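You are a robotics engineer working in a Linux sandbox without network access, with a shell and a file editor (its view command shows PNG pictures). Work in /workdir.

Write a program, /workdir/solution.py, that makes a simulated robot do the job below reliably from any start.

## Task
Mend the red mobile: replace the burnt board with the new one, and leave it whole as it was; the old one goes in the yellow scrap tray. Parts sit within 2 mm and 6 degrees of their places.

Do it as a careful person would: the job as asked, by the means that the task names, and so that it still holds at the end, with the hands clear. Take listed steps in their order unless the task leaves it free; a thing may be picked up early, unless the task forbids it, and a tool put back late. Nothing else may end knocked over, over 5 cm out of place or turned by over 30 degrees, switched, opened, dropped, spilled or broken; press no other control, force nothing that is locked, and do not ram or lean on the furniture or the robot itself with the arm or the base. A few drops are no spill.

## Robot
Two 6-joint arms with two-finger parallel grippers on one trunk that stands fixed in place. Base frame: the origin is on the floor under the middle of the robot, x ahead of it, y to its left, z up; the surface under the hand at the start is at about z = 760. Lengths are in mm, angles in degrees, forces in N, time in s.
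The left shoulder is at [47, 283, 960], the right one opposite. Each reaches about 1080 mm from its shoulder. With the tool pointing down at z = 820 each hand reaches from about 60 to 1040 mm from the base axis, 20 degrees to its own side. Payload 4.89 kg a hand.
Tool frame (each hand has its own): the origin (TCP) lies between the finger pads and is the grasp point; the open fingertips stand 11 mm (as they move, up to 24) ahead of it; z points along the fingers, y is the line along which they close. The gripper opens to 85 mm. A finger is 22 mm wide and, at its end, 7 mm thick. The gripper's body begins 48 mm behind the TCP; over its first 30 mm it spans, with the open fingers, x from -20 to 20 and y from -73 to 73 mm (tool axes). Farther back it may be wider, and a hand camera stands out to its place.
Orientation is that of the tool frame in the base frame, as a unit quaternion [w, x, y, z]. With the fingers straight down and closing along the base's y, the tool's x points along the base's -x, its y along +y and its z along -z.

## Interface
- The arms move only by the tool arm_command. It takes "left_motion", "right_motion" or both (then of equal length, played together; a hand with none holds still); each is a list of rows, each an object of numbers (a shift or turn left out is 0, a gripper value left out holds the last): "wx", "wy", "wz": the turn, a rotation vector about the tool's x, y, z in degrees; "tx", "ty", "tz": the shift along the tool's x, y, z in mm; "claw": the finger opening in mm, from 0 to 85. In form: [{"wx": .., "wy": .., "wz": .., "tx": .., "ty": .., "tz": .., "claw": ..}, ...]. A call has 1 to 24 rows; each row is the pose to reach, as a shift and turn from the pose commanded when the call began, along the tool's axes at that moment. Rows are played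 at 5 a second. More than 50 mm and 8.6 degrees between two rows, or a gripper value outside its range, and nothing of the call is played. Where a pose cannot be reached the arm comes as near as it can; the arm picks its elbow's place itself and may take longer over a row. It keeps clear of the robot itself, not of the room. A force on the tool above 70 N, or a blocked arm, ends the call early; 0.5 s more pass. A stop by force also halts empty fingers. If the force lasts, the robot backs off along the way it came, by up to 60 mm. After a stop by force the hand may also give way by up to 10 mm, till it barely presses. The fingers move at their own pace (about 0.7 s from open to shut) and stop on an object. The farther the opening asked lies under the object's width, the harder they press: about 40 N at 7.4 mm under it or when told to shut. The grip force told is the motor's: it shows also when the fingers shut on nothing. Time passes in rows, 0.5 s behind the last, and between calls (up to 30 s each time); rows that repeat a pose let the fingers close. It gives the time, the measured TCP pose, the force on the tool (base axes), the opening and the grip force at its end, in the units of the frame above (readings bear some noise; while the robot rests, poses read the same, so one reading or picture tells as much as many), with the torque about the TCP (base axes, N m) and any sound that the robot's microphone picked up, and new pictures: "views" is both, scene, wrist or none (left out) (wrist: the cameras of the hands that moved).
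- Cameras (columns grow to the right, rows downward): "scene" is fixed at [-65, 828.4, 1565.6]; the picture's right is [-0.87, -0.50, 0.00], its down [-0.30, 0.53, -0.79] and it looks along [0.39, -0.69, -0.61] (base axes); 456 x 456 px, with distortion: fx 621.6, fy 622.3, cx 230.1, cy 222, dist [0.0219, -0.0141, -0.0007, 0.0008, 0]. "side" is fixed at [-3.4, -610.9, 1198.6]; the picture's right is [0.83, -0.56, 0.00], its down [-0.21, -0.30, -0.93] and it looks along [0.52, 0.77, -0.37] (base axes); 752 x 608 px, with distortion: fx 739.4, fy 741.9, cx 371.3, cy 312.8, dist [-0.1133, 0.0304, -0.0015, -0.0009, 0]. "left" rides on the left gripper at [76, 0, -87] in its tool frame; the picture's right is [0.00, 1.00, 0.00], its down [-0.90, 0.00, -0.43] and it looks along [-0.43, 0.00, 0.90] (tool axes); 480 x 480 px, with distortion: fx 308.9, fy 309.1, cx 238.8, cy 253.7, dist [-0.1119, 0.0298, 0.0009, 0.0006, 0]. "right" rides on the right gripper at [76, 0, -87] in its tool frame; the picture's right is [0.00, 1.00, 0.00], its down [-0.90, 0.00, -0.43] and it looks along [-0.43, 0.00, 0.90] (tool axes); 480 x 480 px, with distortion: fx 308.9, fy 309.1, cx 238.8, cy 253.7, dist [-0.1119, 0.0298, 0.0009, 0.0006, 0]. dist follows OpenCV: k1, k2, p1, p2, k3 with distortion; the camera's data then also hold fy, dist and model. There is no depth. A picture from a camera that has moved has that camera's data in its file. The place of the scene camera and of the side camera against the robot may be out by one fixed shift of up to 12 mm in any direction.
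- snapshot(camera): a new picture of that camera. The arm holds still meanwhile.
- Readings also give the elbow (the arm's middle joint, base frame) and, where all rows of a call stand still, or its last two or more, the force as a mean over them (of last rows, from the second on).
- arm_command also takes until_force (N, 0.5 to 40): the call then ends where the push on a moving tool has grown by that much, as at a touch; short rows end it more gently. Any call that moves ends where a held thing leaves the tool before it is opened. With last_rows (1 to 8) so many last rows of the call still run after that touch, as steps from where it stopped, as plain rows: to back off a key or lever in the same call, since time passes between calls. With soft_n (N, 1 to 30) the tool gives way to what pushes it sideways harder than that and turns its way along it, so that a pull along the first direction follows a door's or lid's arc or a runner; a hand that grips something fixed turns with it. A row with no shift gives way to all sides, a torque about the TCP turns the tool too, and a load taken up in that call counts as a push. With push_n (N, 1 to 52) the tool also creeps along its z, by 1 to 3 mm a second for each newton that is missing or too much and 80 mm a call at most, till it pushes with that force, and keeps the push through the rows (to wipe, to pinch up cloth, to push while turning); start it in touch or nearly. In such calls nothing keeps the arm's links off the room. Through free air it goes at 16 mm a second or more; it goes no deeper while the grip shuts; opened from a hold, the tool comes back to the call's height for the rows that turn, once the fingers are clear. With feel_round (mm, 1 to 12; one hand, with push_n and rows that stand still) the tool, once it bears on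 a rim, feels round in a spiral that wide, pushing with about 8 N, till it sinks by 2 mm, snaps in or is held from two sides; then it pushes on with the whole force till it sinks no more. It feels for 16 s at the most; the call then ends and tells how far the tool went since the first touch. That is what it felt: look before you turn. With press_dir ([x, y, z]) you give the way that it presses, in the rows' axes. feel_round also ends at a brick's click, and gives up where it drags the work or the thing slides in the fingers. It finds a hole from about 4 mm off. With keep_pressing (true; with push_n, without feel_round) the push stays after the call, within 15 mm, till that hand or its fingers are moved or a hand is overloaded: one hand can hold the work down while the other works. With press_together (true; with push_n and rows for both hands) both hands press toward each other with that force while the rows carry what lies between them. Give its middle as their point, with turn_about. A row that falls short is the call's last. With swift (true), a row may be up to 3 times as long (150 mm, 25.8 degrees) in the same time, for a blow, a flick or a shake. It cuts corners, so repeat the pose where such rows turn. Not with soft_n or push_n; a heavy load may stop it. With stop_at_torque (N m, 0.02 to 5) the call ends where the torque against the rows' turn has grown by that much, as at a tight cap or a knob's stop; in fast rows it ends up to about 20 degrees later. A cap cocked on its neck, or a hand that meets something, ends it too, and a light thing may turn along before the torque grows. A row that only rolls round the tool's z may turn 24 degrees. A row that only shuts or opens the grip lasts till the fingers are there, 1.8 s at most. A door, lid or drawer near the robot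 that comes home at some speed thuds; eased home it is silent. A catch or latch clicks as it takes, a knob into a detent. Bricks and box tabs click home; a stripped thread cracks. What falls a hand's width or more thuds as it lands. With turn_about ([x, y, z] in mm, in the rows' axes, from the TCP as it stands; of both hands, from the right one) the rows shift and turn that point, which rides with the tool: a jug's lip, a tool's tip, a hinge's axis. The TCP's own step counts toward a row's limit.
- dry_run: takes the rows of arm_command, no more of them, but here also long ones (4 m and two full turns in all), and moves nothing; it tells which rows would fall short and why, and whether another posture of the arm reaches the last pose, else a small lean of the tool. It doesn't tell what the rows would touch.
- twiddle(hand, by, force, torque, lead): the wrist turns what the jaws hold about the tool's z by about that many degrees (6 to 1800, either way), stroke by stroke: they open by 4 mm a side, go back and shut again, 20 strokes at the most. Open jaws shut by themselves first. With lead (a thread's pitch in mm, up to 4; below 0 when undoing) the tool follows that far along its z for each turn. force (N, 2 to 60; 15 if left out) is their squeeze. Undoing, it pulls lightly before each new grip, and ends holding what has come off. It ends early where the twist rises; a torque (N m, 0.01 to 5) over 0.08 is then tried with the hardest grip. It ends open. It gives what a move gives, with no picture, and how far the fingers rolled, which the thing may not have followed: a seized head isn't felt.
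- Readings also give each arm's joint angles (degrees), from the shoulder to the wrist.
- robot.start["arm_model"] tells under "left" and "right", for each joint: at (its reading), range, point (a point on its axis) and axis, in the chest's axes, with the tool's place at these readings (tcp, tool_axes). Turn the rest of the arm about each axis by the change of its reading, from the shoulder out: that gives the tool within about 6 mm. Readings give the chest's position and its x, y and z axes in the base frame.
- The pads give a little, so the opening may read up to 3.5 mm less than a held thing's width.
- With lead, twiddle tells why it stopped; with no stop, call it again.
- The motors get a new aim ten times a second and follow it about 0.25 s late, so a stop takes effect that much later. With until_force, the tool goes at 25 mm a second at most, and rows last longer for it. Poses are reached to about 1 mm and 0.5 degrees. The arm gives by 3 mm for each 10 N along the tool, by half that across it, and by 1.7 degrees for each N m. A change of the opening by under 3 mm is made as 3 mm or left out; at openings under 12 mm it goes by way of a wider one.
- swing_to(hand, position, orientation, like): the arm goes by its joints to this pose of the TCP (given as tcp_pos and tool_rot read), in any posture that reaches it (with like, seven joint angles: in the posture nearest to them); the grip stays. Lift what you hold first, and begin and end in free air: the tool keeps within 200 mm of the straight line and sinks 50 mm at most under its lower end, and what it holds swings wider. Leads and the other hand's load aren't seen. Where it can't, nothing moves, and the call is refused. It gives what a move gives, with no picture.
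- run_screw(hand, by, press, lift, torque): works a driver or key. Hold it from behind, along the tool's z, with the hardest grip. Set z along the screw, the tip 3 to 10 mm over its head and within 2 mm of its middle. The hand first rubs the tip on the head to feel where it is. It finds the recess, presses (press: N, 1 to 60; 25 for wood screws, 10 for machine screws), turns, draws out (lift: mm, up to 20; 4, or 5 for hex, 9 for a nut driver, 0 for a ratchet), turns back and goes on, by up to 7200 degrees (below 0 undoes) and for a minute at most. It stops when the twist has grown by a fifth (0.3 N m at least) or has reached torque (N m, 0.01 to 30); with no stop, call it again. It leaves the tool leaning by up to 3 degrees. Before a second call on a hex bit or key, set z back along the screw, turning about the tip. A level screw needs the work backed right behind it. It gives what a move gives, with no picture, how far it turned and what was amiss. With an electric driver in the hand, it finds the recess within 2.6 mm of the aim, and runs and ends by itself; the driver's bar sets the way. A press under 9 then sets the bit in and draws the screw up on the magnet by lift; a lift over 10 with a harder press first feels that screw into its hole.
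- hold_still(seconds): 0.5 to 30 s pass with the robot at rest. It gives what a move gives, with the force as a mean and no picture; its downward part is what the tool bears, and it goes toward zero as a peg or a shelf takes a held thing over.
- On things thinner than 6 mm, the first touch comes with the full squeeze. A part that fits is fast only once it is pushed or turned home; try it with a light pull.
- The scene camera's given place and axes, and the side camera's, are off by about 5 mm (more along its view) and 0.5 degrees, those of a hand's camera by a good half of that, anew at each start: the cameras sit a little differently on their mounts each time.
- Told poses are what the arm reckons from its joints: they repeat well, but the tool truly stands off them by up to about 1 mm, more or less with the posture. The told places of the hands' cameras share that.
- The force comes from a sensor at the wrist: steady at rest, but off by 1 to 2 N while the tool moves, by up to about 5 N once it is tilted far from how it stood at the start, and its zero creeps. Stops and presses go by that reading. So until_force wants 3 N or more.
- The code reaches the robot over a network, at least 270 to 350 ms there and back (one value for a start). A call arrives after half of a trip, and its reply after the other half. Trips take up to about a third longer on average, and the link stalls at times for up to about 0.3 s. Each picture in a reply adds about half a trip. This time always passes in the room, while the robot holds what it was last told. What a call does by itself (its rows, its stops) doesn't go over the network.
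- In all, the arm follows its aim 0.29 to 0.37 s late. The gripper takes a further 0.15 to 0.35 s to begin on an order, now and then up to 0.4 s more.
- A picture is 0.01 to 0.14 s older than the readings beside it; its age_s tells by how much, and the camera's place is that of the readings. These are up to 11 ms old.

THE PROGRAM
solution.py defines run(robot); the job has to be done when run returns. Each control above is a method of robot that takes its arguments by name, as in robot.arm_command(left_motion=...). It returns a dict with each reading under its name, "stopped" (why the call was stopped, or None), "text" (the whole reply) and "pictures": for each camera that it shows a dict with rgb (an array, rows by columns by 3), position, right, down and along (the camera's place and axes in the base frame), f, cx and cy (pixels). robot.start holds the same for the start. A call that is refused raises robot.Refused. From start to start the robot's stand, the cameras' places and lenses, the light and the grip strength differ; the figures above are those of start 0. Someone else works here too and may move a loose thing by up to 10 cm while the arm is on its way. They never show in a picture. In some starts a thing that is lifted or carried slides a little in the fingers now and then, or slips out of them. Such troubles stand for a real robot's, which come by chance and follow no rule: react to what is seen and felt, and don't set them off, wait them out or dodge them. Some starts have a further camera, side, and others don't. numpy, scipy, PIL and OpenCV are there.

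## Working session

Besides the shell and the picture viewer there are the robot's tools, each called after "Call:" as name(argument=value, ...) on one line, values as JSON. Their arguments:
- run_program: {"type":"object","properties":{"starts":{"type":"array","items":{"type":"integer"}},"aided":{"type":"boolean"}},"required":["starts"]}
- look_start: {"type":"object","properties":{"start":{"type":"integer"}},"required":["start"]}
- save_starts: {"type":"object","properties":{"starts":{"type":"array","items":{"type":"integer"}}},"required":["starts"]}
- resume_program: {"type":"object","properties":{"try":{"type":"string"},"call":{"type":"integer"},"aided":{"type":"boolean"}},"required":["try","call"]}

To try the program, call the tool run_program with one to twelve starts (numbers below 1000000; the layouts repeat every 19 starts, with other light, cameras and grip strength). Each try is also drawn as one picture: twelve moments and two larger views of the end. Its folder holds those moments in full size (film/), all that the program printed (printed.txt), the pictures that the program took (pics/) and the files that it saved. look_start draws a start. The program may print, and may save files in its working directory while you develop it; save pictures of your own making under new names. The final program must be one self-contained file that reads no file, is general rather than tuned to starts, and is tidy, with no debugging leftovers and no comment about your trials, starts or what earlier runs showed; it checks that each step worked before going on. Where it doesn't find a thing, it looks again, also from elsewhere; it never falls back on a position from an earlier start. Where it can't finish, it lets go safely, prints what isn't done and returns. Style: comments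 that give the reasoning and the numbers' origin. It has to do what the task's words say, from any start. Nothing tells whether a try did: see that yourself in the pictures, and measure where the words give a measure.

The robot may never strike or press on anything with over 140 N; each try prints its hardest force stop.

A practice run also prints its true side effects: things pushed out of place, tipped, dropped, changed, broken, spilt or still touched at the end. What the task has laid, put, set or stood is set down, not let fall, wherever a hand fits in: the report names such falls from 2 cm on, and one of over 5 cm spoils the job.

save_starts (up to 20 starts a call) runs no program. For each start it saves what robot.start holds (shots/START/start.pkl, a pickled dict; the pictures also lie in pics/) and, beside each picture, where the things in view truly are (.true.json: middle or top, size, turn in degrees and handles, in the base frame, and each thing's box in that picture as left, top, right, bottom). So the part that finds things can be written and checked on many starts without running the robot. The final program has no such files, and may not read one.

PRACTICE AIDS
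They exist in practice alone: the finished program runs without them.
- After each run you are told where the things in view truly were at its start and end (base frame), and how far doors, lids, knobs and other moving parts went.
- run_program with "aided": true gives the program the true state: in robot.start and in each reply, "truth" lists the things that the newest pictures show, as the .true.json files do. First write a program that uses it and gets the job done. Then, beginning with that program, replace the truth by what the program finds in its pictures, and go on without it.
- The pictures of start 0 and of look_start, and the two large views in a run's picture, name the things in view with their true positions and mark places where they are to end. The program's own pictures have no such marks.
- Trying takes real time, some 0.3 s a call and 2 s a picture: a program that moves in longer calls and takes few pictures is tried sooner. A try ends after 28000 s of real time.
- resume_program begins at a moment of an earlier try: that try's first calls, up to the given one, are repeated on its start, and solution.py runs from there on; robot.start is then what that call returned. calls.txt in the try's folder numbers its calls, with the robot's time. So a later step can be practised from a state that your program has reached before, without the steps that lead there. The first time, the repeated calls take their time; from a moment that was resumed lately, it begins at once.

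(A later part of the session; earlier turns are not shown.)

View /workdir/z.png

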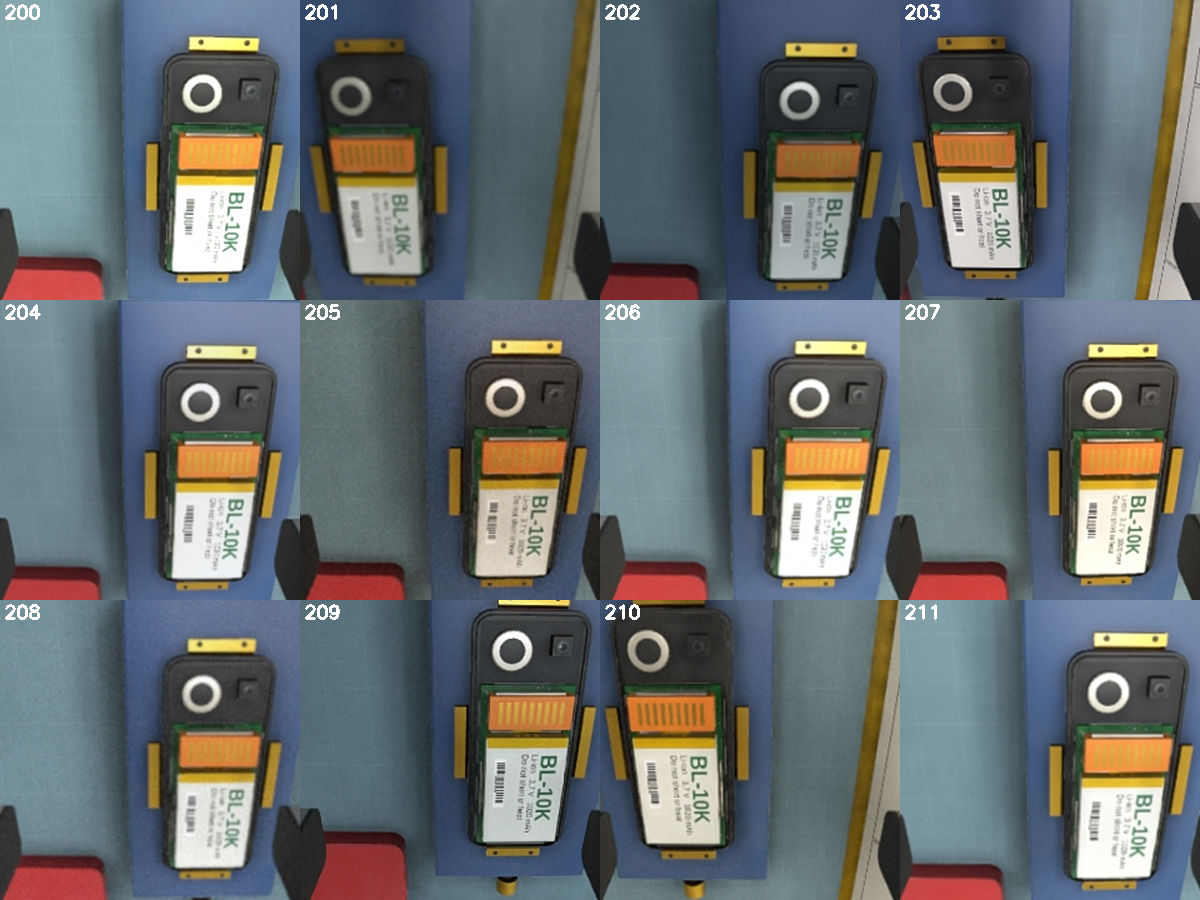

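```bash
cd /workdir; python3 - <<'E'
import glob,cv2,numpy as np
rows=[]
for s in (203,210):
    f=sorted(glob.glob(f'/workdir/runs/036_start{s}/pics/*left*.png'))
    print(s,len(f))
    t=[]
    for i,p in enumerate(f):
        im=cv2.resize(cv2.imread(p),(100,100),interpolation=cv2.INTER_AREA); cv2.putText(im,str(i),(2,12),0,0.4,(255,255,255),1); t.append(im)
    while len(t)%15: t.append(t[0]*0)
    rows+= [np.hstack(t[i:i+15]) for i in range(0,len(t),15)]
cv2.imwrite('/workdir/z.png',np.vstack(rows))
E
```

```text
203 85
210 77
```

View /workdir/z.png

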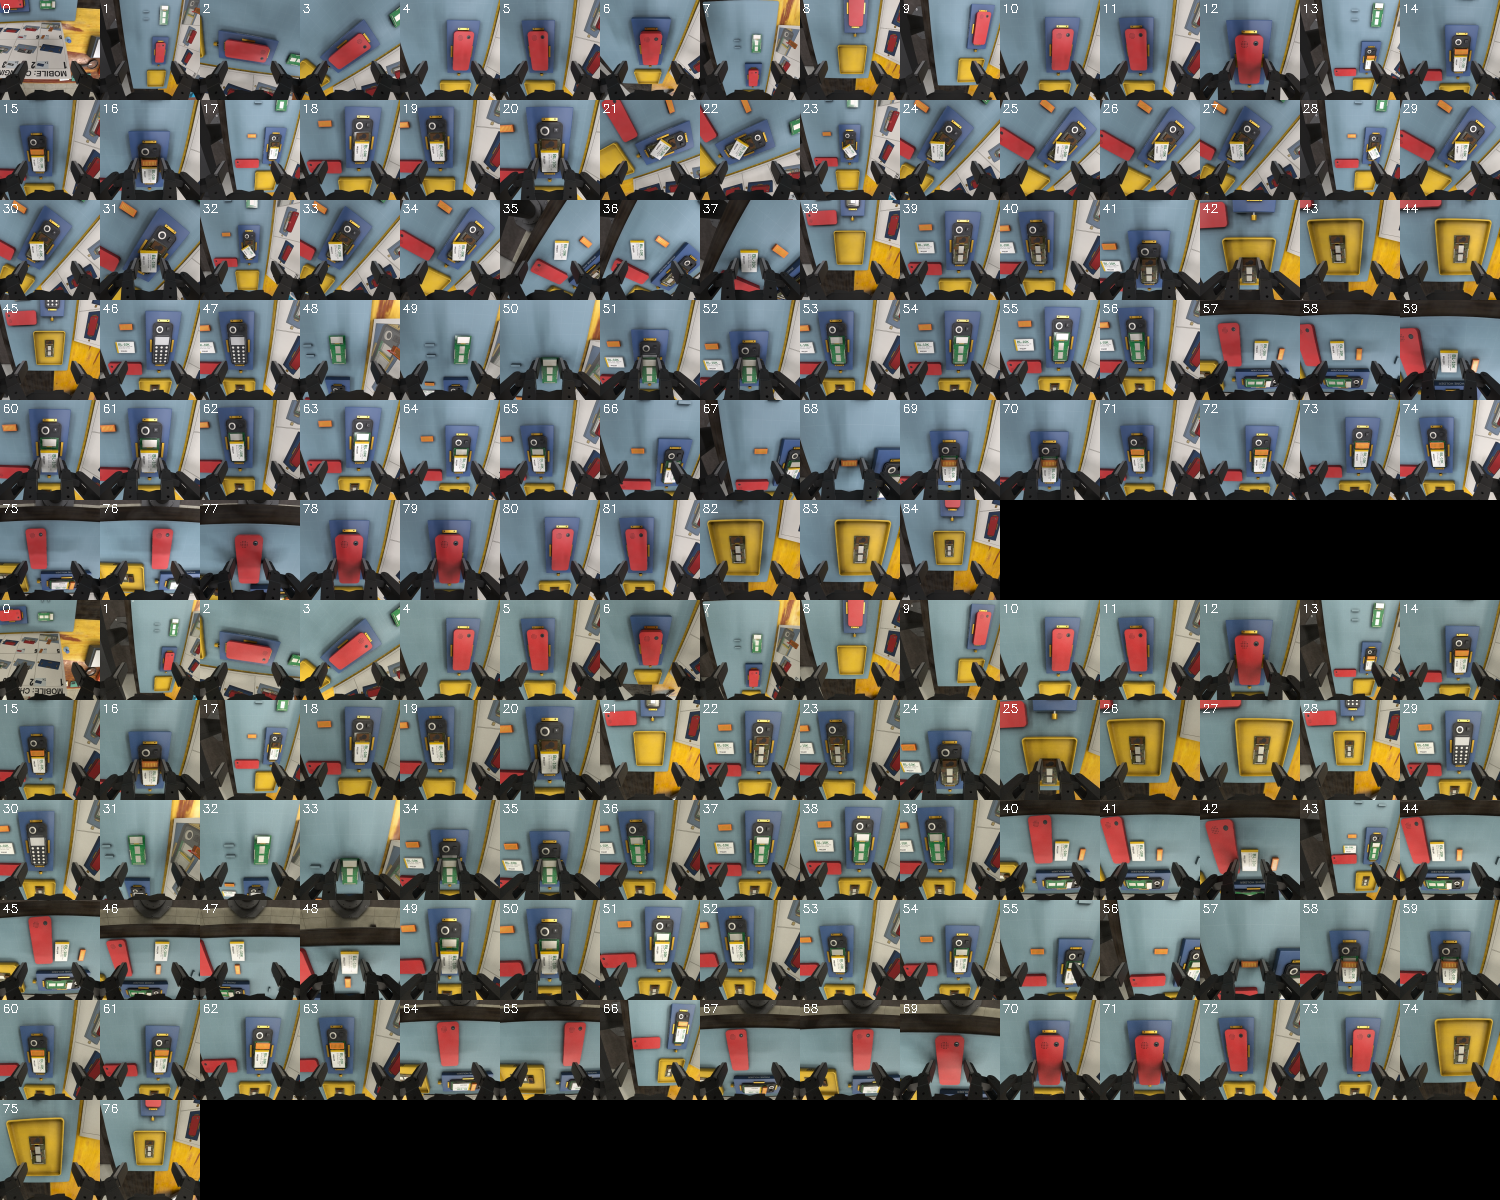

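Call:
run_program(starts=[3001,3015,3029,3043,3057,3071,3085,3099,3113,3127,3141,3155])

```text
start 3001: the program ran to its end; ended at 462 s after 256 calls; force stops 0; side effects: none; picture: runs/037_start3001/film.png
truly, at the start (base frame, mm): new board middle [465.0, 165.0, 777.0], turned -90.0 degrees; keypad shell middle [455.0, -10.0, 787.0], turned -90.0 degrees; battery cover middle [455.0, -10.0, 792.0], turned -90.0 degrees; yellow scrap tray top [445.0, -215.0, 770.0], turned -90.0 degrees; suction cup middle [650.0, 290.0, 781.0], turned 90.0 degrees; warming plate middle [685.0, 550.0, 794.0], turned 90.0 degrees; magnifying glass middle [845.0, 460.0, 769.0], turned 98.0 degrees; scrap tray middle [445.0, -215.0, 775.0], turned -90.0 degrees; leaflet middle [645.0, 30.0, 893.0], turned -90.0 degrees; swollen battery middle [975.0, 299.0, 764.0], turned 98.0 degrees; warming plate heat dial middle [764.0, 627.0, 788.0], turned to 0.0 degrees (shut 0.0, open 240.0); glued back cover middle [975.0, 450.0, 768.0], turned 94.0 degrees; phone holder middle [455.0, -17.0, 775.0], turned -90.0 degrees; customer phone middle [975.0, 450.0, 764.0], turned 94.0 degrees; job board middle [405.0, -10.0, 766.0], turned -90.0 degrees; precision screwdriver middle [786.0, -228.0, 770.0], turned 60.0 degrees
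truly, at the end (base frame, mm): new board middle [455.0, -22.0, 790.0], turned -90.0 degrees; keypad shell middle [455.0, -10.0, 787.0], turned -90.0 degrees; battery cover middle [455.0, -10.0, 792.0], turned -90.0 degrees; burnt board middle [444.0, -217.0, 774.0], turned -90.0 degrees; yellow scrap tray top [445.0, -215.0, 770.0], turned -90.0 degrees; scrap tray middle [445.0, -215.0, 775.0], turned -90.0 degrees; phone holder middle [455.0, -18.0, 775.0], turned -90.0 degrees; job board middle [405.0, -10.0, 766.0], turned -90.0 degrees; leaflet middle [645.0, 30.0, 893.0], turned -90.0 degrees; picture frame strut middle [475.0, -676.0, 798.0], turned to 0.0 degrees (shut -88.0, open 0.0); picture frame middle [553.0, -676.0, 818.0], turned 90.0 degrees; precision screwdriver middle [786.0, -228.0, 770.0], turned 60.0 degrees; screwdriver swivel cap middle [816.0, -175.0, 770.0], turned to -0.0 degrees (shut 0.0, open 360.0); cleaning brush middle [812.0, -267.0, 772.0], turned 63.0 degrees; inner frame middle [834.0, -108.0, 766.0], turned -1.0 degrees; sim card middle [780.0, -405.0, 762.0], turned 92.0 degrees
truly, parts that move: warming plate heat dial turns from 0 (shut) to 240 (open) degrees: 0 at the start, 0 to 0 on the way, 0 at the end; picture frame strut turns from -88 (shut) to 0 (open) degrees: 0 at the start, 0 to 0 on the way, 0 at the end; screwdriver swivel cap turns from 0 (shut) to 360 (open) degrees: -0 at the start, -0 to -0 on the way, -0 at the end
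The mobile is mended.

start 3015: the program ran to its end; ended at 450 s after 256 calls; force stops 0; side effects: none; picture: runs/037_start3015/film.png
truly, at the start (base frame, mm): new board middle [465.0, 165.0, 777.0], turned -90.0 degrees; keypad shell middle [455.0, -10.0, 787.0], turned -90.0 degrees; battery cover middle [455.0, -10.0, 792.0], turned -90.0 degrees; yellow scrap tray top [445.0, -215.0, 770.0], turned -90.0 degrees; suction cup middle [650.0, 290.0, 781.0], turned 90.0 degrees; leaflet middle [645.0, 30.0, 893.0], turned -90.0 degrees; scrap tray middle [445.0, -215.0, 775.0], turned -90.0 degrees; phone holder middle [455.0, -17.0, 775.0], turned -90.0 degrees; job board middle [405.0, -10.0, 766.0], turned -90.0 degrees; precision screwdriver middle [786.0, -228.0, 770.0], turned 60.0 degrees; microphone seal middle [784.0, -171.0, 763.0], turned 55.0 degrees; warming plate middle [685.0, 550.0, 794.0], turned 90.0 degrees; cleaning brush middle [812.0, -267.0, 772.0], turned 63.0 degrees; screwdriver swivel cap middle [816.0, -175.0, 770.0], turned to -0.0 degrees (shut 0.0, open 360.0)
truly, at the end (base frame, mm): new board middle [455.0, -22.0, 790.0], turned -90.0 degrees; keypad shell middle [455.0, -10.0, 787.0], turned -90.0 degrees; battery cover middle [455.0, -10.0, 792.0], turned -90.0 degrees; burnt board middle [443.0, -216.0, 774.0], turned -90.0 degrees; yellow scrap tray top [445.0, -215.0, 770.0], turned -90.0 degrees; scrap tray middle [445.0, -215.0, 775.0], turned -90.0 degrees; phone holder middle [455.0, -17.0, 775.0], turned -90.0 degrees; job board middle [405.0, -10.0, 766.0], turned -90.0 degrees; leaflet middle [645.0, 30.0, 893.0], turned -90.0 degrees; picture frame strut middle [475.0, -676.0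, 798.0], turned to 0.0 degrees (shut -88.0, open 0.0); picture frame middle [553.0, -676.0, 818.0], turned 90.0 degrees; microphone seal middle [784.0, -171.0, 763.0], turned 55.0 degrees; cleaning brush middle [812.0, -267.0, 772.0], turned 63.0 degrees; inner frame middle [834.0, -108.0, 766.0], turned -1.0 degrees; sim card middle [780.0, -405.0, 762.0], turned 92.0 degrees; back cover middle [839.0, -105.0, 761.0], turned 0.0 degrees
truly, parts that move: screwdriver swivel cap turns from 0 (shut) to 360 (open) degrees: -0 at the start, -0 to -0 on the way, -0 at the end; picture frame strut turns from -88 (shut) to 0 (open) degrees: 0 at the start, 0 to 0 on the way, 0 at the end
The mobile is mended.

start 3029: the program ran to its end; ended at 463 s after 259 calls; force stops 0; side effects: none; picture: runs/037_start3029/film.png
truly, at the start (base frame, mm): new board middle [415.0, 165.0, 777.0], turned -90.0 degrees; keypad shell middle [405.0, -10.0, 787.0], turned -90.0 degrees; battery cover middle [405.0, -10.0, 792.0], turned -90.0 degrees; yellow scrap tray top [395.0, -215.0, 770.0], turned -90.0 degrees; suction cup middle [600.0, 290.0, 781.0], turned 90.0 degrees; magnifying glass middle [795.0, 460.0, 769.0], turned 98.0 degrees; warming plate middle [635.0, 550.0, 794.0], turned 90.0 degrees; cleaning brush middle [762.0, -267.0, 772.0], turned 63.0 degrees; precision screwdriver middle [736.0, -228.0, 770.0], turned 60.0 degrees; swollen battery middle [925.0, 299.0, 764.0], turned 98.0 degrees; sim card middle [730.0, -405.0, 762.0], turned 92.0 degrees; screwdriver swivel cap middle [766.0, -175.0, 770.0], turned to -0.0 degrees (shut 0.0, open 360.0); leaflet middle [595.0, 30.0, 893.0], turned -90.0 degrees; sim card middle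 [730.0, -426.0, 762.0], turned -177.0 degrees; glued back cover middle [925.0, 450.0, 768.0], turned 94.0 degrees; customer phone middle [925.0, 450.0, 764.0], turned 94.0 degrees
truly, at the end (base frame, mm): new board middle [405.0, -22.0, 790.0], turned -90.0 degrees; keypad shell middle [405.0, -10.0, 787.0], turned -90.0 degrees; battery cover middle [405.0, -10.0, 792.0], turned -90.0 degrees; burnt board middle [395.0, -218.0, 774.0], turned -90.0 degrees; yellow scrap tray top [395.0, -215.0, 770.0], turned -90.0 degrees; scrap tray middle [395.0, -215.0, 775.0], turned -90.0 degrees; phone holder middle [405.0, -17.0, 775.0], turned -90.0 degrees; job board middle [355.0, -10.0, 766.0], turned -90.0 degrees; leaflet middle [595.0, 30.0, 893.0], turned -90.0 degrees; picture frame strut middle [425.0, -676.0, 798.0], turned to 0.0 degrees (shut -88.0, open 0.0); picture frame middle [503.0, -676.0, 818.0], turned 90.0 degrees; precision screwdriver middle [736.0, -228.0, 770.0], turned 60.0 degrees; screwdriver swivel cap middle [766.0, -175.0, 770.0], turned to -0.0 degrees (shut 0.0, open 360.0); cleaning brush middle [762.0, -267.0, 772.0], turned 63.0 degrees; inner frame middle [784.0, -108.0, 766.0], turned -1.0 degrees; sim card middle [730.0, -405.0, 762.0], turned 92.0 degrees
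truly, parts that move: screwdriver swivel cap turns from 0 (shut) to 360 (open) degrees: -0 at the start, -0 to -0 on the way, -0 at the end; warming plate heat dial turns from 0 (shut) to 240 (open) degrees: 0 at the start, 0 to 0 on the way, 0 at the end; picture frame strut turns from -88 (shut) to 0 (open) degrees: 0 at the start, 0 to 0 on the way, 0 at the end
The mobile is mended.

start 3043: the program ran to its end; ended at 458 s after 258 calls; force stops 0; side effects: none; picture: runs/037_start3043/film.png
truly, at the start (base frame, mm): new board middle [415.0, 165.0, 777.0], turned -90.0 degrees; keypad shell middle [405.0, -10.0, 787.0], turned -90.0 degrees; battery cover middle [405.0, -10.0, 792.0], turned -90.0 degrees; yellow scrap tray top [395.0, -215.0, 770.0], turned -90.0 degrees; warming plate power key middle [705.0, 470.0, 793.0], slid to -0.0 (shut 0.0, open 2.0); precision screwdriver middle [736.0, -228.0, 770.0], turned 60.0 degrees; suction cup middle [600.0, 290.0, 781.0], turned 90.0 degrees; cleaning brush middle [762.0, -267.0, 772.0], turned 63.0 degrees; screwdriver swivel cap middle [766.0, -175.0, 770.0], turned to -0.0 degrees (shut 0.0, open 360.0); magnifying glass middle [795.0, 460.0, 769.0], turned 98.0 degrees; sim card middle [730.0, -405.0, 762.0], turned 92.0 degrees; warming plate middle [635.0, 550.0, 794.0], turned 90.0 degrees; pry tool middle [824.0, -210.0, 763.0], turned 54.0 degrees; inner frame middle [784.0, -108.0, 766.0], turned -1.0 degrees; sim card middle [730.0, -426.0, 762.0], turned -177.0 degrees; repair mat middle [825.0, -325.0, 762.0], turned 90.0 degrees
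truly, at the end (base frame, mm): new board middle [405.0, -21.0, 790.0], turned -90.0 degrees; keypad shell middle [405.0, -9.0, 787.0], turned -90.0 degrees; battery cover middle [405.0, -9.0, 792.0], turned -90.0 degrees; burnt board middle [395.0, -217.0, 774.0], turned -90.0 degrees; yellow scrap tray top [395.0, -215.0, 770.0], turned -90.0 degrees; scrap tray middle [395.0, -215.0, 775.0], turned -90.0 degrees; phone holder middle [405.0, -17.0, 775.0], turned -90.0 degrees; job board middle [355.0, -10.0, 766.0], turned -90.0 degrees; leaflet middle [595.0, 30.0, 893.0], turned -90.0 degrees; picture frame strut middle [425.0, -676.0, 798.0], turned to 0.0 degrees (shut -88.0, open 0.0); picture frame middle [503.0, -676.0, 818.0], turned 90.0 degrees; precision screwdriver middle [736.0, -228.0, 770.0], turned 60.0 degrees; screwdriver swivel cap middle [766.0, -175.0, 770.0], turned to -0.0 degrees (shut 0.0, open 360.0); cleaning brush middle [762.0, -267.0, 772.0], turned 63.0 degrees; inner frame middle [784.0, -108.0, 766.0], turned -1.0 degrees; back cover middle [789.0, -105.0, 761.0], turned 0.0 degrees
truly, parts that move: warming plate power key slides from 0 (shut) to 2 (open) mm: -0 at the start, -0 to -0 on the way, -0 at the end; screwdriver swivel cap turns from 0 (shut) to 360 (open) degrees: -0 at the start, -0 to -0 on the way, -0 at the end; warming plate heat dial turns from 0 (shut) to 240 (open) degrees: 0 at the start, 0 to 0 on the way, 0 at the end; picture frame strut turns from -88 (shut) to 0 (open) degrees: 0 at the start, 0 to 0 on the way, 0 at the end
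The mobile is mended.

start 3057: the program ran to its end; ended at 460 s after 258 calls; force stops 0; side effects: none; picture: runs/037_start3057/film.png
truly, at the start (base frame, mm): new board middle [465.0, 165.0, 777.0], turned -90.0 degrees; keypad shell middle [455.0, -10.0, 787.0], turned -90.0 degrees; battery cover middle [455.0, -10.0, 792.0], turned -90.0 degrees; yellow scrap tray top [445.0, -215.0, 770.0], turned -90.0 degrees; leaflet middle [645.0, 30.0, 893.0], turned -90.0 degrees; precision screwdriver middle [786.0, -228.0, 770.0], turned 60.0 degrees; cleaning brush middle [812.0, -267.0, 772.0], turned 63.0 degrees; screwdriver swivel cap middle [816.0, -175.0, 770.0], turned to -0.0 degrees (shut 0.0, open 360.0); suction cup middle [650.0, 290.0, 781.0], turned 90.0 degrees; sim card middle [780.0, -405.0, 762.0], turned 92.0 degrees; scrap tray middle [445.0, -215.0, 775.0], turned -90.0 degrees; phone holder middle [455.0, -17.0, 775.0], turned -90.0 degrees; inner frame middle [834.0, -108.0, 766.0], turned -1.0 degrees; sim card middle [780.0, -426.0, 762.0], turned -177.0 degrees; pry tool middle [874.0, -210.0, 763.0], turned 54.0 degrees; repair mat middle [875.0, -325.0, 762.0], turned 90.0 degrees
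truly, at the end (base frame, mm): new board middle [455.0, -22.0, 790.0], turned -90.0 degrees; keypad shell middle [455.0, -10.0, 787.0], turned -90.0 degrees; battery cover middle [455.0, -10.0, 792.0], turned -90.0 degrees; burnt board middle [445.0, -216.0, 774.0], turned -90.0 degrees; yellow scrap tray top [445.0, -215.0, 770.0], turned -90.0 degrees; scrap tray middle [445.0, -215.0, 775.0], turned -90.0 degrees; phone holder middle [455.0, -18.0, 775.0], turned -90.0 degrees; job board middle [405.0, -10.0, 766.0], turned -90.0 degrees; leaflet middle [645.0, 30.0, 893.0], turned -90.0 degrees; picture frame strut middle [475.0, -676.0, 798.0], turned to 0.0 degrees (shut -88.0, open 0.0); picture frame middle [553.0, -676.0, 818.0], turned 90.0 degrees; precision screwdriver middle [786.0, -228.0, 770.0], turned 60.0 degrees; screwdriver swivel cap middle [816.0, -175.0, 770.0], turned to -0.0 degrees (shut 0.0, open 360.0); cleaning brush middle [812.0, -267.0, 772.0], turned 63.0 degrees; inner frame middle [834.0, -108.0, 766.0], turned -1.0 degrees; sim card middle [780.0, -405.0, 762.0], turned 92.0 degrees
truly, parts that move: screwdriver swivel cap turns from 0 (shut) to 360 (open) degrees: -0 at the start, -0 to -0 on the way, -0 at the end; picture frame strut turns from -88 (shut) to 0 (open) degrees: 0 at the start, 0 to 0 on the way, 0 at the end
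The mobile is mended.

start 3071: the program ran to its end; ended at 496 s after 269 calls; force stops 0; side effects: none; picture: runs/037_start3071/film.png
truly, at the start (base frame, mm): new board middle [415.0, 165.0, 777.0], turned -90.0 degrees; keypad shell middle [405.0, -10.0, 787.0], turned -90.0 degrees; battery cover middle [405.0, -10.0, 792.0], turned -90.0 degrees; yellow scrap tray top [395.0, -215.0, 770.0], turned -90.0 degrees; leaflet middle [595.0, 30.0, 893.0], turned -90.0 degrees; scrap tray middle [395.0, -215.0, 775.0], turned -90.0 degrees; suction cup middle [600.0, 290.0, 781.0], turned 90.0 degrees; precision screwdriver middle [736.0, -228.0, 770.0], turned 60.0 degrees; cleaning brush middle [762.0, -267.0, 772.0], turned 63.0 degrees; phone holder middle [405.0, -17.0, 775.0], turned -90.0 degrees; screwdriver swivel cap middle [766.0, -175.0, 770.0], turned to -0.0 degrees (shut 0.0, open 360.0); sim card middle [730.0, -405.0, 762.0], turned 92.0 degrees; sim card middle [730.0, -426.0, 762.0], turned -177.0 degrees; job board middle [355.0, -10.0, 766.0], turned -90.0 degrees; sim tray middle [737.0, -449.0, 765.0], turned 95.0 degrees; inner frame middle [784.0, -108.0, 766.0], turned -1.0 degrees
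truly, at the end (base frame, mm): new board middle [405.0, -22.0, 790.0], turned -90.0 degrees; keypad shell middle [405.0, -10.0, 787.0], turned -90.0 degrees; battery cover middle [405.0, -10.0, 792.0], turned -90.0 degrees; burnt board middle [395.0, -217.0, 774.0], turned -90.0 degrees; yellow scrap tray top [395.0, -215.0, 770.0], turned -90.0 degrees; scrap tray middle [395.0, -215.0, 775.0], turned -90.0 degrees; phone holder middle [405.0, -18.0, 775.0], turned -90.0 degrees; job board middle [355.0, -10.0, 766.0], turned -90.0 degrees; leaflet middle [595.0, 30.0, 893.0], turned -90.0 degrees; picture frame strut middle [425.0, -676.0, 798.0], turned to 0.0 degrees (shut -88.0, open 0.0); picture frame middle [503.0, -676.0, 818.0], turned 90.0 degrees; cleaning brush middle [762.0, -267.0, 772.0], turned 63.0 degrees; inner frame middle [784.0, -108.0, 766.0], turned -1.0 degrees; back cover middle [789.0, -105.0, 761.0], turned 0.0 degrees
truly, parts that move: screwdriver swivel cap turns from 0 (shut) to 360 (open) degrees: -0 at the start, -0 to -0 on the way, -0 at the end; picture frame strut turns from -88 (shut) to 0 (open) degrees: 0 at the start, 0 to 0 on the way, 0 at the end
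The mobile is mended.

start 3085: the program ran to its end; ended at 485 s after 279 calls; force stops 0; side effects: none; picture: runs/037_start3085/film.png
truly, at the start (base frame, mm): new board middle [465.0, 115.0, 777.0], turned -90.0 degrees; keypad shell middle [455.0, -60.0, 787.0], turned -90.0 degrees; battery cover middle [455.0, -60.0, 792.0], turned -90.0 degrees; yellow scrap tray top [445.0, -265.0, 770.0], turned -90.0 degrees; scrap tray middle [445.0, -265.0, 775.0], turned -90.0 degrees; leaflet middle [645.0, -20.0, 893.0], turned -90.0 degrees; phone holder middle [455.0, -67.0, 775.0], turned -90.0 degrees; suction cup middle [650.0, 240.0, 781.0], turned 90.0 degrees; job board middle [405.0, -60.0, 766.0], turned -90.0 degrees; precision screwdriver middle [786.0, -278.0, 770.0], turned 60.0 degrees; screwdriver swivel cap middle [816.0, -225.0, 770.0], turned to -0.0 degrees (shut 0.0, open 360.0); cleaning brush middle [812.0, -317.0, 772.0], turned 63.0 degrees; inner frame middle [834.0, -158.0, 766.0], turned -1.0 degrees; back cover middle [839.0, -155.0, 761.0], turned 0.0 degrees
truly, at the end (base frame, mm): new board middle [455.0, -72.0, 790.0], turned -90.0 degrees; keypad shell middle [455.0, -60.0, 787.0], turned -90.0 degrees; battery cover middle [455.0, -60.0, 792.0], turned -90.0 degrees; burnt board middle [444.0, -267.0, 774.0], turned -91.0 degrees; yellow scrap tray top [445.0, -265.0, 770.0], turned -90.0 degrees; scrap tray middle [445.0, -265.0, 775.0], turned -90.0 degrees; phone holder middle [455.0, -68.0, 775.0], turned -90.0 degrees; job board middle [405.0, -60.0, 766.0], turned -90.0 degrees; leaflet middle [645.0, -20.0, 893.0], turned -90.0 degrees; picture frame strut middle [475.0, -726.0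, 798.0], turned to 0.0 degrees (shut -88.0, open 0.0); precision screwdriver middle [786.0, -278.0, 770.0], turned 60.0 degrees; picture frame middle [553.0, -726.0, 818.0], turned 90.0 degrees; cleaning brush middle [812.0, -317.0, 772.0], turned 63.0 degrees; inner frame middle [834.0, -158.0, 766.0], turned -1.0 degrees; back cover middle [839.0, -155.0, 761.0], turned 0.0 degrees
truly, parts that move: screwdriver swivel cap turns from 0 (shut) to 360 (open) degrees: -0 at the start, -0 to -0 on the way, -0 at the end; picture frame strut turns from -88 (shut) to 0 (open) degrees: 0 at the start, 0 to 0 on the way, 0 at the end
Trouble: stopped in row 4 (left hand): the held thing left the tool; the commanded pose is now the measured one.
The mobile is mended.

start 3099: the program ran to its end; ended at 568 s after 316 calls; force stops 0; side effects: none; picture: runs/037_start3099/film.png
truly, at the start (base frame, mm): new board middle [465.0, 115.0, 777.0], turned -90.0 degrees; keypad shell middle [455.0, -60.0, 787.0], turned -90.0 degrees; battery cover middle [455.0, -60.0, 792.0], turned -90.0 degrees; yellow scrap tray top [445.0, -265.0, 770.0], turned -90.0 degrees; leaflet middle [645.0, -20.0, 893.0], turned -90.0 degrees; precision screwdriver middle [786.0, -278.0, 770.0], turned 60.0 degrees; scrap tray middle [445.0, -265.0, 775.0], turned -90.0 degrees; suction cup middle [650.0, 240.0, 781.0], turned 90.0 degrees; cleaning brush middle [812.0, -317.0, 772.0], turned 63.0 degrees; screwdriver swivel cap middle [816.0, -225.0, 770.0], turned to -0.0 degrees (shut 0.0, open 360.0); sim card middle [780.0, -455.0, 762.0], turned 92.0 degrees; sim card middle [780.0, -476.0, 762.0], turned -177.0 degrees; phone holder middle [455.0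, -67.0, 775.0], turned -90.0 degrees; inner frame middle [834.0, -158.0, 766.0], turned -1.0 degrees; volume key middle [762.0, -508.0, 763.0], turned 67.0 degrees; pry tool middle [874.0, -260.0, 763.0], turned 54.0 degrees
truly, at the end (base frame, mm): new board middle [455.0, -72.0, 790.0], turned -90.0 degrees; keypad shell middle [455.0, -60.0, 787.0], turned -90.0 degrees; battery cover middle [455.0, -60.0, 792.0], turned -90.0 degrees; burnt board middle [445.0, -268.0, 774.0], turned -90.0 degrees; yellow scrap tray top [445.0, -265.0, 770.0], turned -90.0 degrees; scrap tray middle [445.0, -265.0, 775.0], turned -90.0 degrees; phone holder middle [455.0, -67.0, 775.0], turned -90.0 degrees; job board middle [405.0, -60.0, 766.0], turned -90.0 degrees; leaflet middle [645.0, -20.0, 893.0], turned -90.0 degrees; picture frame strut middle [475.0, -726.0, 798.0], turned to 0.0 degrees (shut -88.0, open 0.0); precision screwdriver middle [786.0, -278.0, 770.0], turned 60.0 degrees; picture frame middle [553.0, -726.0, 818.0], turned 90.0 degrees; cleaning brush middle [812.0, -317.0, 772.0], turned 63.0 degrees; inner frame middle [834.0, -158.0, 766.0], turned -1.0 degrees; sim card middle [780.0, -455.0, 762.0], turned 92.0 degrees; back cover middle [839.0, -155.0, 761.0], turned 0.0 degrees
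truly, parts that move: screwdriver swivel cap turns from 0 (shut) to 360 (open) degrees: -0 at the start, -0 to -0 on the way, -0 at the end; picture frame strut turns from -88 (shut) to 0 (open) degrees: 0 at the start, 0 to 0 on the way, 0 at the end
Trouble: stopped in row 14 (left hand): the held thing left the tool; the commanded pose is now the measured one.
Trouble: stopped in row 3 (left hand): the held thing left the tool; the commanded pose is now the measured one.
The mobile is mended.

start 3113: the program ran to its end; ended at 495 s after 270 calls; force stops 0; side effects: none; picture: runs/037_start3113/film.png
truly, at the start (base frame, mm): new board middle [465.0, 165.0, 777.0], turned -90.0 degrees; keypad shell middle [455.0, -10.0, 787.0], turned -90.0 degrees; battery cover middle [455.0, -10.0, 792.0], turned -90.0 degrees; yellow scrap tray top [445.0, -215.0, 770.0], turned -90.0 degrees; leaflet middle [645.0, 30.0, 893.0], turned -90.0 degrees; suction cup middle [650.0, 290.0, 781.0], turned 90.0 degrees; sim card middle [780.0, -405.0, 762.0], turned 92.0 degrees; volume key middle [762.0, -458.0, 763.0], turned 67.0 degrees; sim card middle [780.0, -426.0, 762.0], turned -177.0 degrees; sim tray middle [787.0, -449.0, 765.0], turned 95.0 degrees; phone holder middle [455.0, -17.0, 775.0], turned -90.0 degrees; fingerprint sensor middle [811.0, -420.0, 763.0], turned 86.0 degrees; cleaning brush middle [812.0, -267.0, 772.0], turned 63.0 degrees; job board middle [405.0, -10.0, 766.0], turned -90.0 degrees; speaker cover middle [847.0, -450.0, 763.0], turned 76.0 degrees; precision screwdriver middle [786.0, -228.0, 770.0], turned 60.0 degrees
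truly, at the end (base frame, mm): new board middle [455.0, -22.0, 790.0], turned -90.0 degrees; keypad shell middle [455.0, -10.0, 787.0], turned -90.0 degrees; battery cover middle [455.0, -10.0, 792.0], turned -90.0 degrees; burnt board middle [444.0, -217.0, 774.0], turned -90.0 degrees; yellow scrap tray top [445.0, -215.0, 770.0], turned -90.0 degrees; scrap tray middle [445.0, -215.0, 775.0], turned -90.0 degrees; phone holder middle [455.0, -18.0, 775.0], turned -90.0 degrees; job board middle [405.0, -10.0, 766.0], turned -90.0 degrees; leaflet middle [645.0, 30.0, 893.0], turned -90.0 degrees; picture frame strut middle [475.0, -676.0, 798.0], turned to 0.0 degrees (shut -88.0, open 0.0); picture frame middle [553.0, -676.0, 818.0], turned 90.0 degrees; precision screwdriver middle [786.0, -228.0, 770.0], turned 60.0 degrees; screwdriver swivel cap middle [816.0, -175.0, 770.0], turned to -0.0 degrees (shut 0.0, open 360.0); cleaning brush middle [812.0, -267.0, 772.0], turned 63.0 degrees; inner frame middle [834.0, -108.0, 766.0], turned -1.0 degrees; sim card middle [780.0, -405.0, 762.0], turned 92.0 degrees
truly, parts that move: picture frame strut turns from -88 (shut) to 0 (open) degrees: 0 at the start, 0 to 0 on the way, 0 at the end; screwdriver swivel cap turns from 0 (shut) to 360 (open) degrees: -0 at the start, -0 to -0 on the way, -0 at the end
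The mobile is mended.

start 3127: the program ran to its end; ended at 459 s after 265 calls; force stops 0; side effects: none; picture: runs/037_start3127/film.png
truly, at the start (base frame, mm): new board middle [465.0, 115.0, 777.0], turned -90.0 degrees; keypad shell middle [455.0, -60.0, 787.0], turned -90.0 degrees; battery cover middle [455.0, -60.0, 792.0], turned -90.0 degrees; yellow scrap tray top [445.0, -265.0, 770.0], turned -90.0 degrees; suction cup middle [650.0, 240.0, 781.0], turned 90.0 degrees; scrap tray middle [445.0, -265.0, 775.0], turned -90.0 degrees; leaflet middle [645.0, -20.0, 893.0], turned -90.0 degrees; phone holder middle [455.0, -67.0, 775.0], turned -90.0 degrees; cleaning brush middle [812.0, -317.0, 772.0], turned 63.0 degrees; precision screwdriver middle [786.0, -277.0, 770.0], turned 61.0 degrees; sim card middle [780.0, -455.0, 762.0], turned 92.0 degrees; sim card middle [780.0, -476.0, 762.0], turned -177.0 degrees; job board middle [405.0, -60.0, 766.0], turned -90.0 degrees; sim tray middle [787.0, -498.0, 765.0], turned 95.0 degrees; screwdriver swivel cap middle [816.0, -225.0, 770.0], turned to -0.0 degrees (shut 0.0, open 360.0); repair mat middle [875.0, -375.0, 762.0], turned 90.0 degrees
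truly, at the end (base frame, mm): new board middle [455.0, -72.0, 790.0], turned -90.0 degrees; keypad shell middle [455.0, -60.0, 787.0], turned -90.0 degrees; battery cover middle [455.0, -60.0, 792.0], turned -90.0 degrees; burnt board middle [444.0, -267.0, 774.0], turned -90.0 degrees; yellow scrap tray top [445.0, -265.0, 770.0], turned -90.0 degrees; scrap tray middle [445.0, -265.0, 775.0], turned -90.0 degrees; phone holder middle [455.0, -67.0, 775.0], turned -90.0 degrees; job board middle [405.0, -60.0, 766.0], turned -90.0 degrees; leaflet middle [645.0, -20.0, 893.0], turned -90.0 degrees; picture frame strut middle [475.0, -726.0, 798.0], turned to 0.0 degrees (shut -88.0, open 0.0); precision screwdriver middle [786.0, -277.0, 770.0], turned 61.0 degrees; picture frame middle [553.0, -726.0, 818.0], turned 90.0 degrees; cleaning brush middle [812.0, -317.0, 772.0], turned 63.0 degrees; sim card middle [780.0, -476.0, 762.0], turned -177.0 degrees
truly, parts that move: screwdriver swivel cap turns from 0 (shut) to 360 (open) degrees: -0 at the start, -0 to -0 on the way, -0 at the end; picture frame strut turns from -88 (shut) to 0 (open) degrees: 0 at the start, 0 to 0 on the way, 0 at the end
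Trouble: stopped in row 8 (left hand): the held thing left the tool; the commanded pose is now the measured one.
The mobile is mended.

start 3141: the program ran to its end; ended at 463 s after 260 calls; force stops 0; side effects: none; picture: runs/037_start3141/film.png
truly, at the start (base frame, mm): new board middle [515.0, 115.0, 777.0], turned -90.0 degrees; keypad shell middle [505.0, -60.0, 787.0], turned -90.0 degrees; battery cover middle [505.0, -60.0, 792.0], turned -90.0 degrees; yellow scrap tray top [495.0, -265.0, 770.0], turned -90.0 degrees; suction cup middle [700.0, 240.0, 781.0], turned 90.0 degrees; scrap tray middle [495.0, -265.0, 775.0], turned -90.0 degrees; leaflet middle [695.0, -20.0, 893.0], turned -90.0 degrees; warming plate middle [735.0, 500.0, 794.0], turned 90.0 degrees; magnifying glass middle [895.0, 410.0, 769.0], turned 98.0 degrees; phone holder middle [505.0, -67.0, 775.0], turned -90.0 degrees; precision screwdriver middle [836.0, -277.0, 770.0], turned 61.0 degrees; job board middle [455.0, -60.0, 766.0], turned -90.0 degrees; cleaning brush middle [862.0, -317.0, 772.0], turned 63.0 degrees; warming plate heat dial middle [814.0, 577.0, 788.0], turned to 0.0 degrees (shut 0.0, open 240.0); sim card middle [830.0, -455.0, 762.0], turned 92.0 degrees; screwdriver swivel cap middle [866.0, -225.0, 770.0], turned to -0.0 degrees (shut 0.0, open 360.0)
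truly, at the end (base frame, mm): new board middle [505.0, -72.0, 790.0], turned -90.0 degrees; keypad shell middle [505.0, -60.0, 787.0], turned -90.0 degrees; battery cover middle [505.0, -60.0, 792.0], turned -90.0 degrees; burnt board middle [495.0, -267.0, 774.0], turned -91.0 degrees; yellow scrap tray top [495.0, -265.0, 770.0], turned -90.0 degrees; scrap tray middle [495.0, -265.0, 775.0], turned -90.0 degrees; phone holder middle [505.0, -67.0, 775.0], turned -90.0 degrees; job board middle [455.0, -60.0, 766.0], turned -90.0 degrees; leaflet middle [695.0, -20.0, 893.0], turned -90.0 degrees; precision screwdriver middle [836.0, -277.0, 770.0], turned 61.0 degrees; picture frame strut middle [525.0, -726.0, 798.0], turned to 0.0 degrees (shut -88.0, open 0.0); cleaning brush middle [862.0, -317.0, 772.0], turned 63.0 degrees; inner frame middle [885.0, -158.0, 766.0], turned -1.0 degrees; picture frame middle [603.0, -726.0, 818.0], turned 90.0 degrees; back cover middle [889.0, -155.0, 761.0], turned 1.0 degrees; sim card middle [830.0, -476.0, 762.0], turned -177.0 degrees
truly, parts that move: warming plate heat dial turns from 0 (shut) to 240 (open) degrees: 0 at the start, 0 to 0 on the way, 0 at the end; screwdriver swivel cap turns from 0 (shut) to 360 (open) degrees: -0 at the start, -0 to -0 on the way, -0 at the end; picture frame strut turns from -88 (shut) to 0 (open) degrees: 0 at the start, 0 to 0 on the way, 0 at the end
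The mobile is mended.

start 3155: the program ran to its end; ended at 484 s after 259 calls; force stops 0; side effects: none; picture: runs/037_start3155/film.png
truly, at the start (base frame, mm): new board middle [515.0, 115.0, 777.0], turned -90.0 degrees; keypad shell middle [505.0, -60.0, 787.0], turned -90.0 degrees; battery cover middle [505.0, -60.0, 792.0], turned -90.0 degrees; yellow scrap tray top [495.0, -265.0, 770.0], turned -90.0 degrees; leaflet middle [695.0, -20.0, 893.0], turned -90.0 degrees; scrap tray middle [495.0, -265.0, 775.0], turned -90.0 degrees; suction cup middle [700.0, 240.0, 781.0], turned 90.0 degrees; phone holder middle [505.0, -67.0, 775.0], turned -90.0 degrees; job board middle [455.0, -60.0, 766.0], turned -90.0 degrees; precision screwdriver middle [836.0, -278.0, 770.0], turned 60.0 degrees; cleaning brush middle [862.0, -317.0, 772.0], turned 63.0 degrees; sim card middle [830.0, -455.0, 762.0], turned 92.0 degrees; sim card middle [830.0, -476.0, 762.0], turned -177.0 degrees; screwdriver swivel cap middle [866.0, -225.0, 770.0], turned to -0.0 degrees (shut 0.0, open 360.0); sim tray middle [837.0, -499.0, 765.0], turned 95.0 degrees; inner frame middle [884.0, -158.0, 766.0], turned -1.0 degrees
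truly, at the end (base frame, mm): new board middle [505.0, -72.0, 790.0], turned -90.0 degrees; keypad shell middle [505.0, -60.0, 787.0], turned -90.0 degrees; battery cover middle [505.0, -60.0, 792.0], turned -90.0 degrees; burnt board middle [495.0, -266.0, 774.0], turned -90.0 degrees; yellow scrap tray top [495.0, -265.0, 770.0], turned -90.0 degrees; scrap tray middle [495.0, -265.0, 775.0], turned -90.0 degrees; phone holder middle [505.0, -68.0, 775.0], turned -90.0 degrees; job board middle [455.0, -60.0, 766.0], turned -90.0 degrees; leaflet middle [695.0, -20.0, 893.0], turned -90.0 degrees; precision screwdriver middle [836.0, -278.0, 770.0], turned 60.0 degrees; picture frame strut middle [525.0, -726.0, 798.0], turned to 0.0 degrees (shut -88.0, open 0.0); cleaning brush middle [862.0, -317.0, 772.0], turned 63.0 degrees; picture frame middle [603.0, -726.0, 818.0], turned 90.0 degrees; sim card middle [830.0, -455.0, 762.0], turned 92.0 degrees; sim card middle [830.0, -476.0, 762.0], turned -177.0 degrees
truly, parts that move: screwdriver swivel cap turns from 0 (shut) to 360 (open) degrees: -0 at the start, -0 to -0 on the way, -0 at the end; picture frame strut turns from -88 (shut) to 0 (open) degrees: 0 at the start, 0 to 0 on the way, 0 at the end
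The mobile is mended.
```

```bash
cd /workdir; python3 - <<'E'
import glob,cv2,numpy as np
tiles=[]
for s in range(3001,3156,14):
    f=sorted(glob.glob(f'/workdir/runs/037_start{s}/pics/*left*.png'))
    # the last picture that shows much orange is the last one before the cover goes on
    best=None
    for p in f[::-1]:
        im=cv2.imread(p); h=cv2.cvtColor(im[150:300,130:350],cv2.COLOR_BGR2HSV)
        if ((h[...,0]>7)&(h[...,0]<17)&(h[...,1]>140)&(h[...,2]>100)).sum()>500 and f.index(p)<len(f)-10: best=im;break
    im=cv2.resize(best[130:370,120:360],(300,300),interpolation=cv2.INTER_CUBIC)
    cv2.putText(im,f'{s} {f.index(p)-len(f)}',(4,18),0,0.6,(255,255,255),2)
    tiles.append(im)
cv2.imwrite('/workdir/z.png',np.vstack([np.hstack(tiles[i:i+4]) for i in (0,4,8)]))
E
```

```text
(no output)
```

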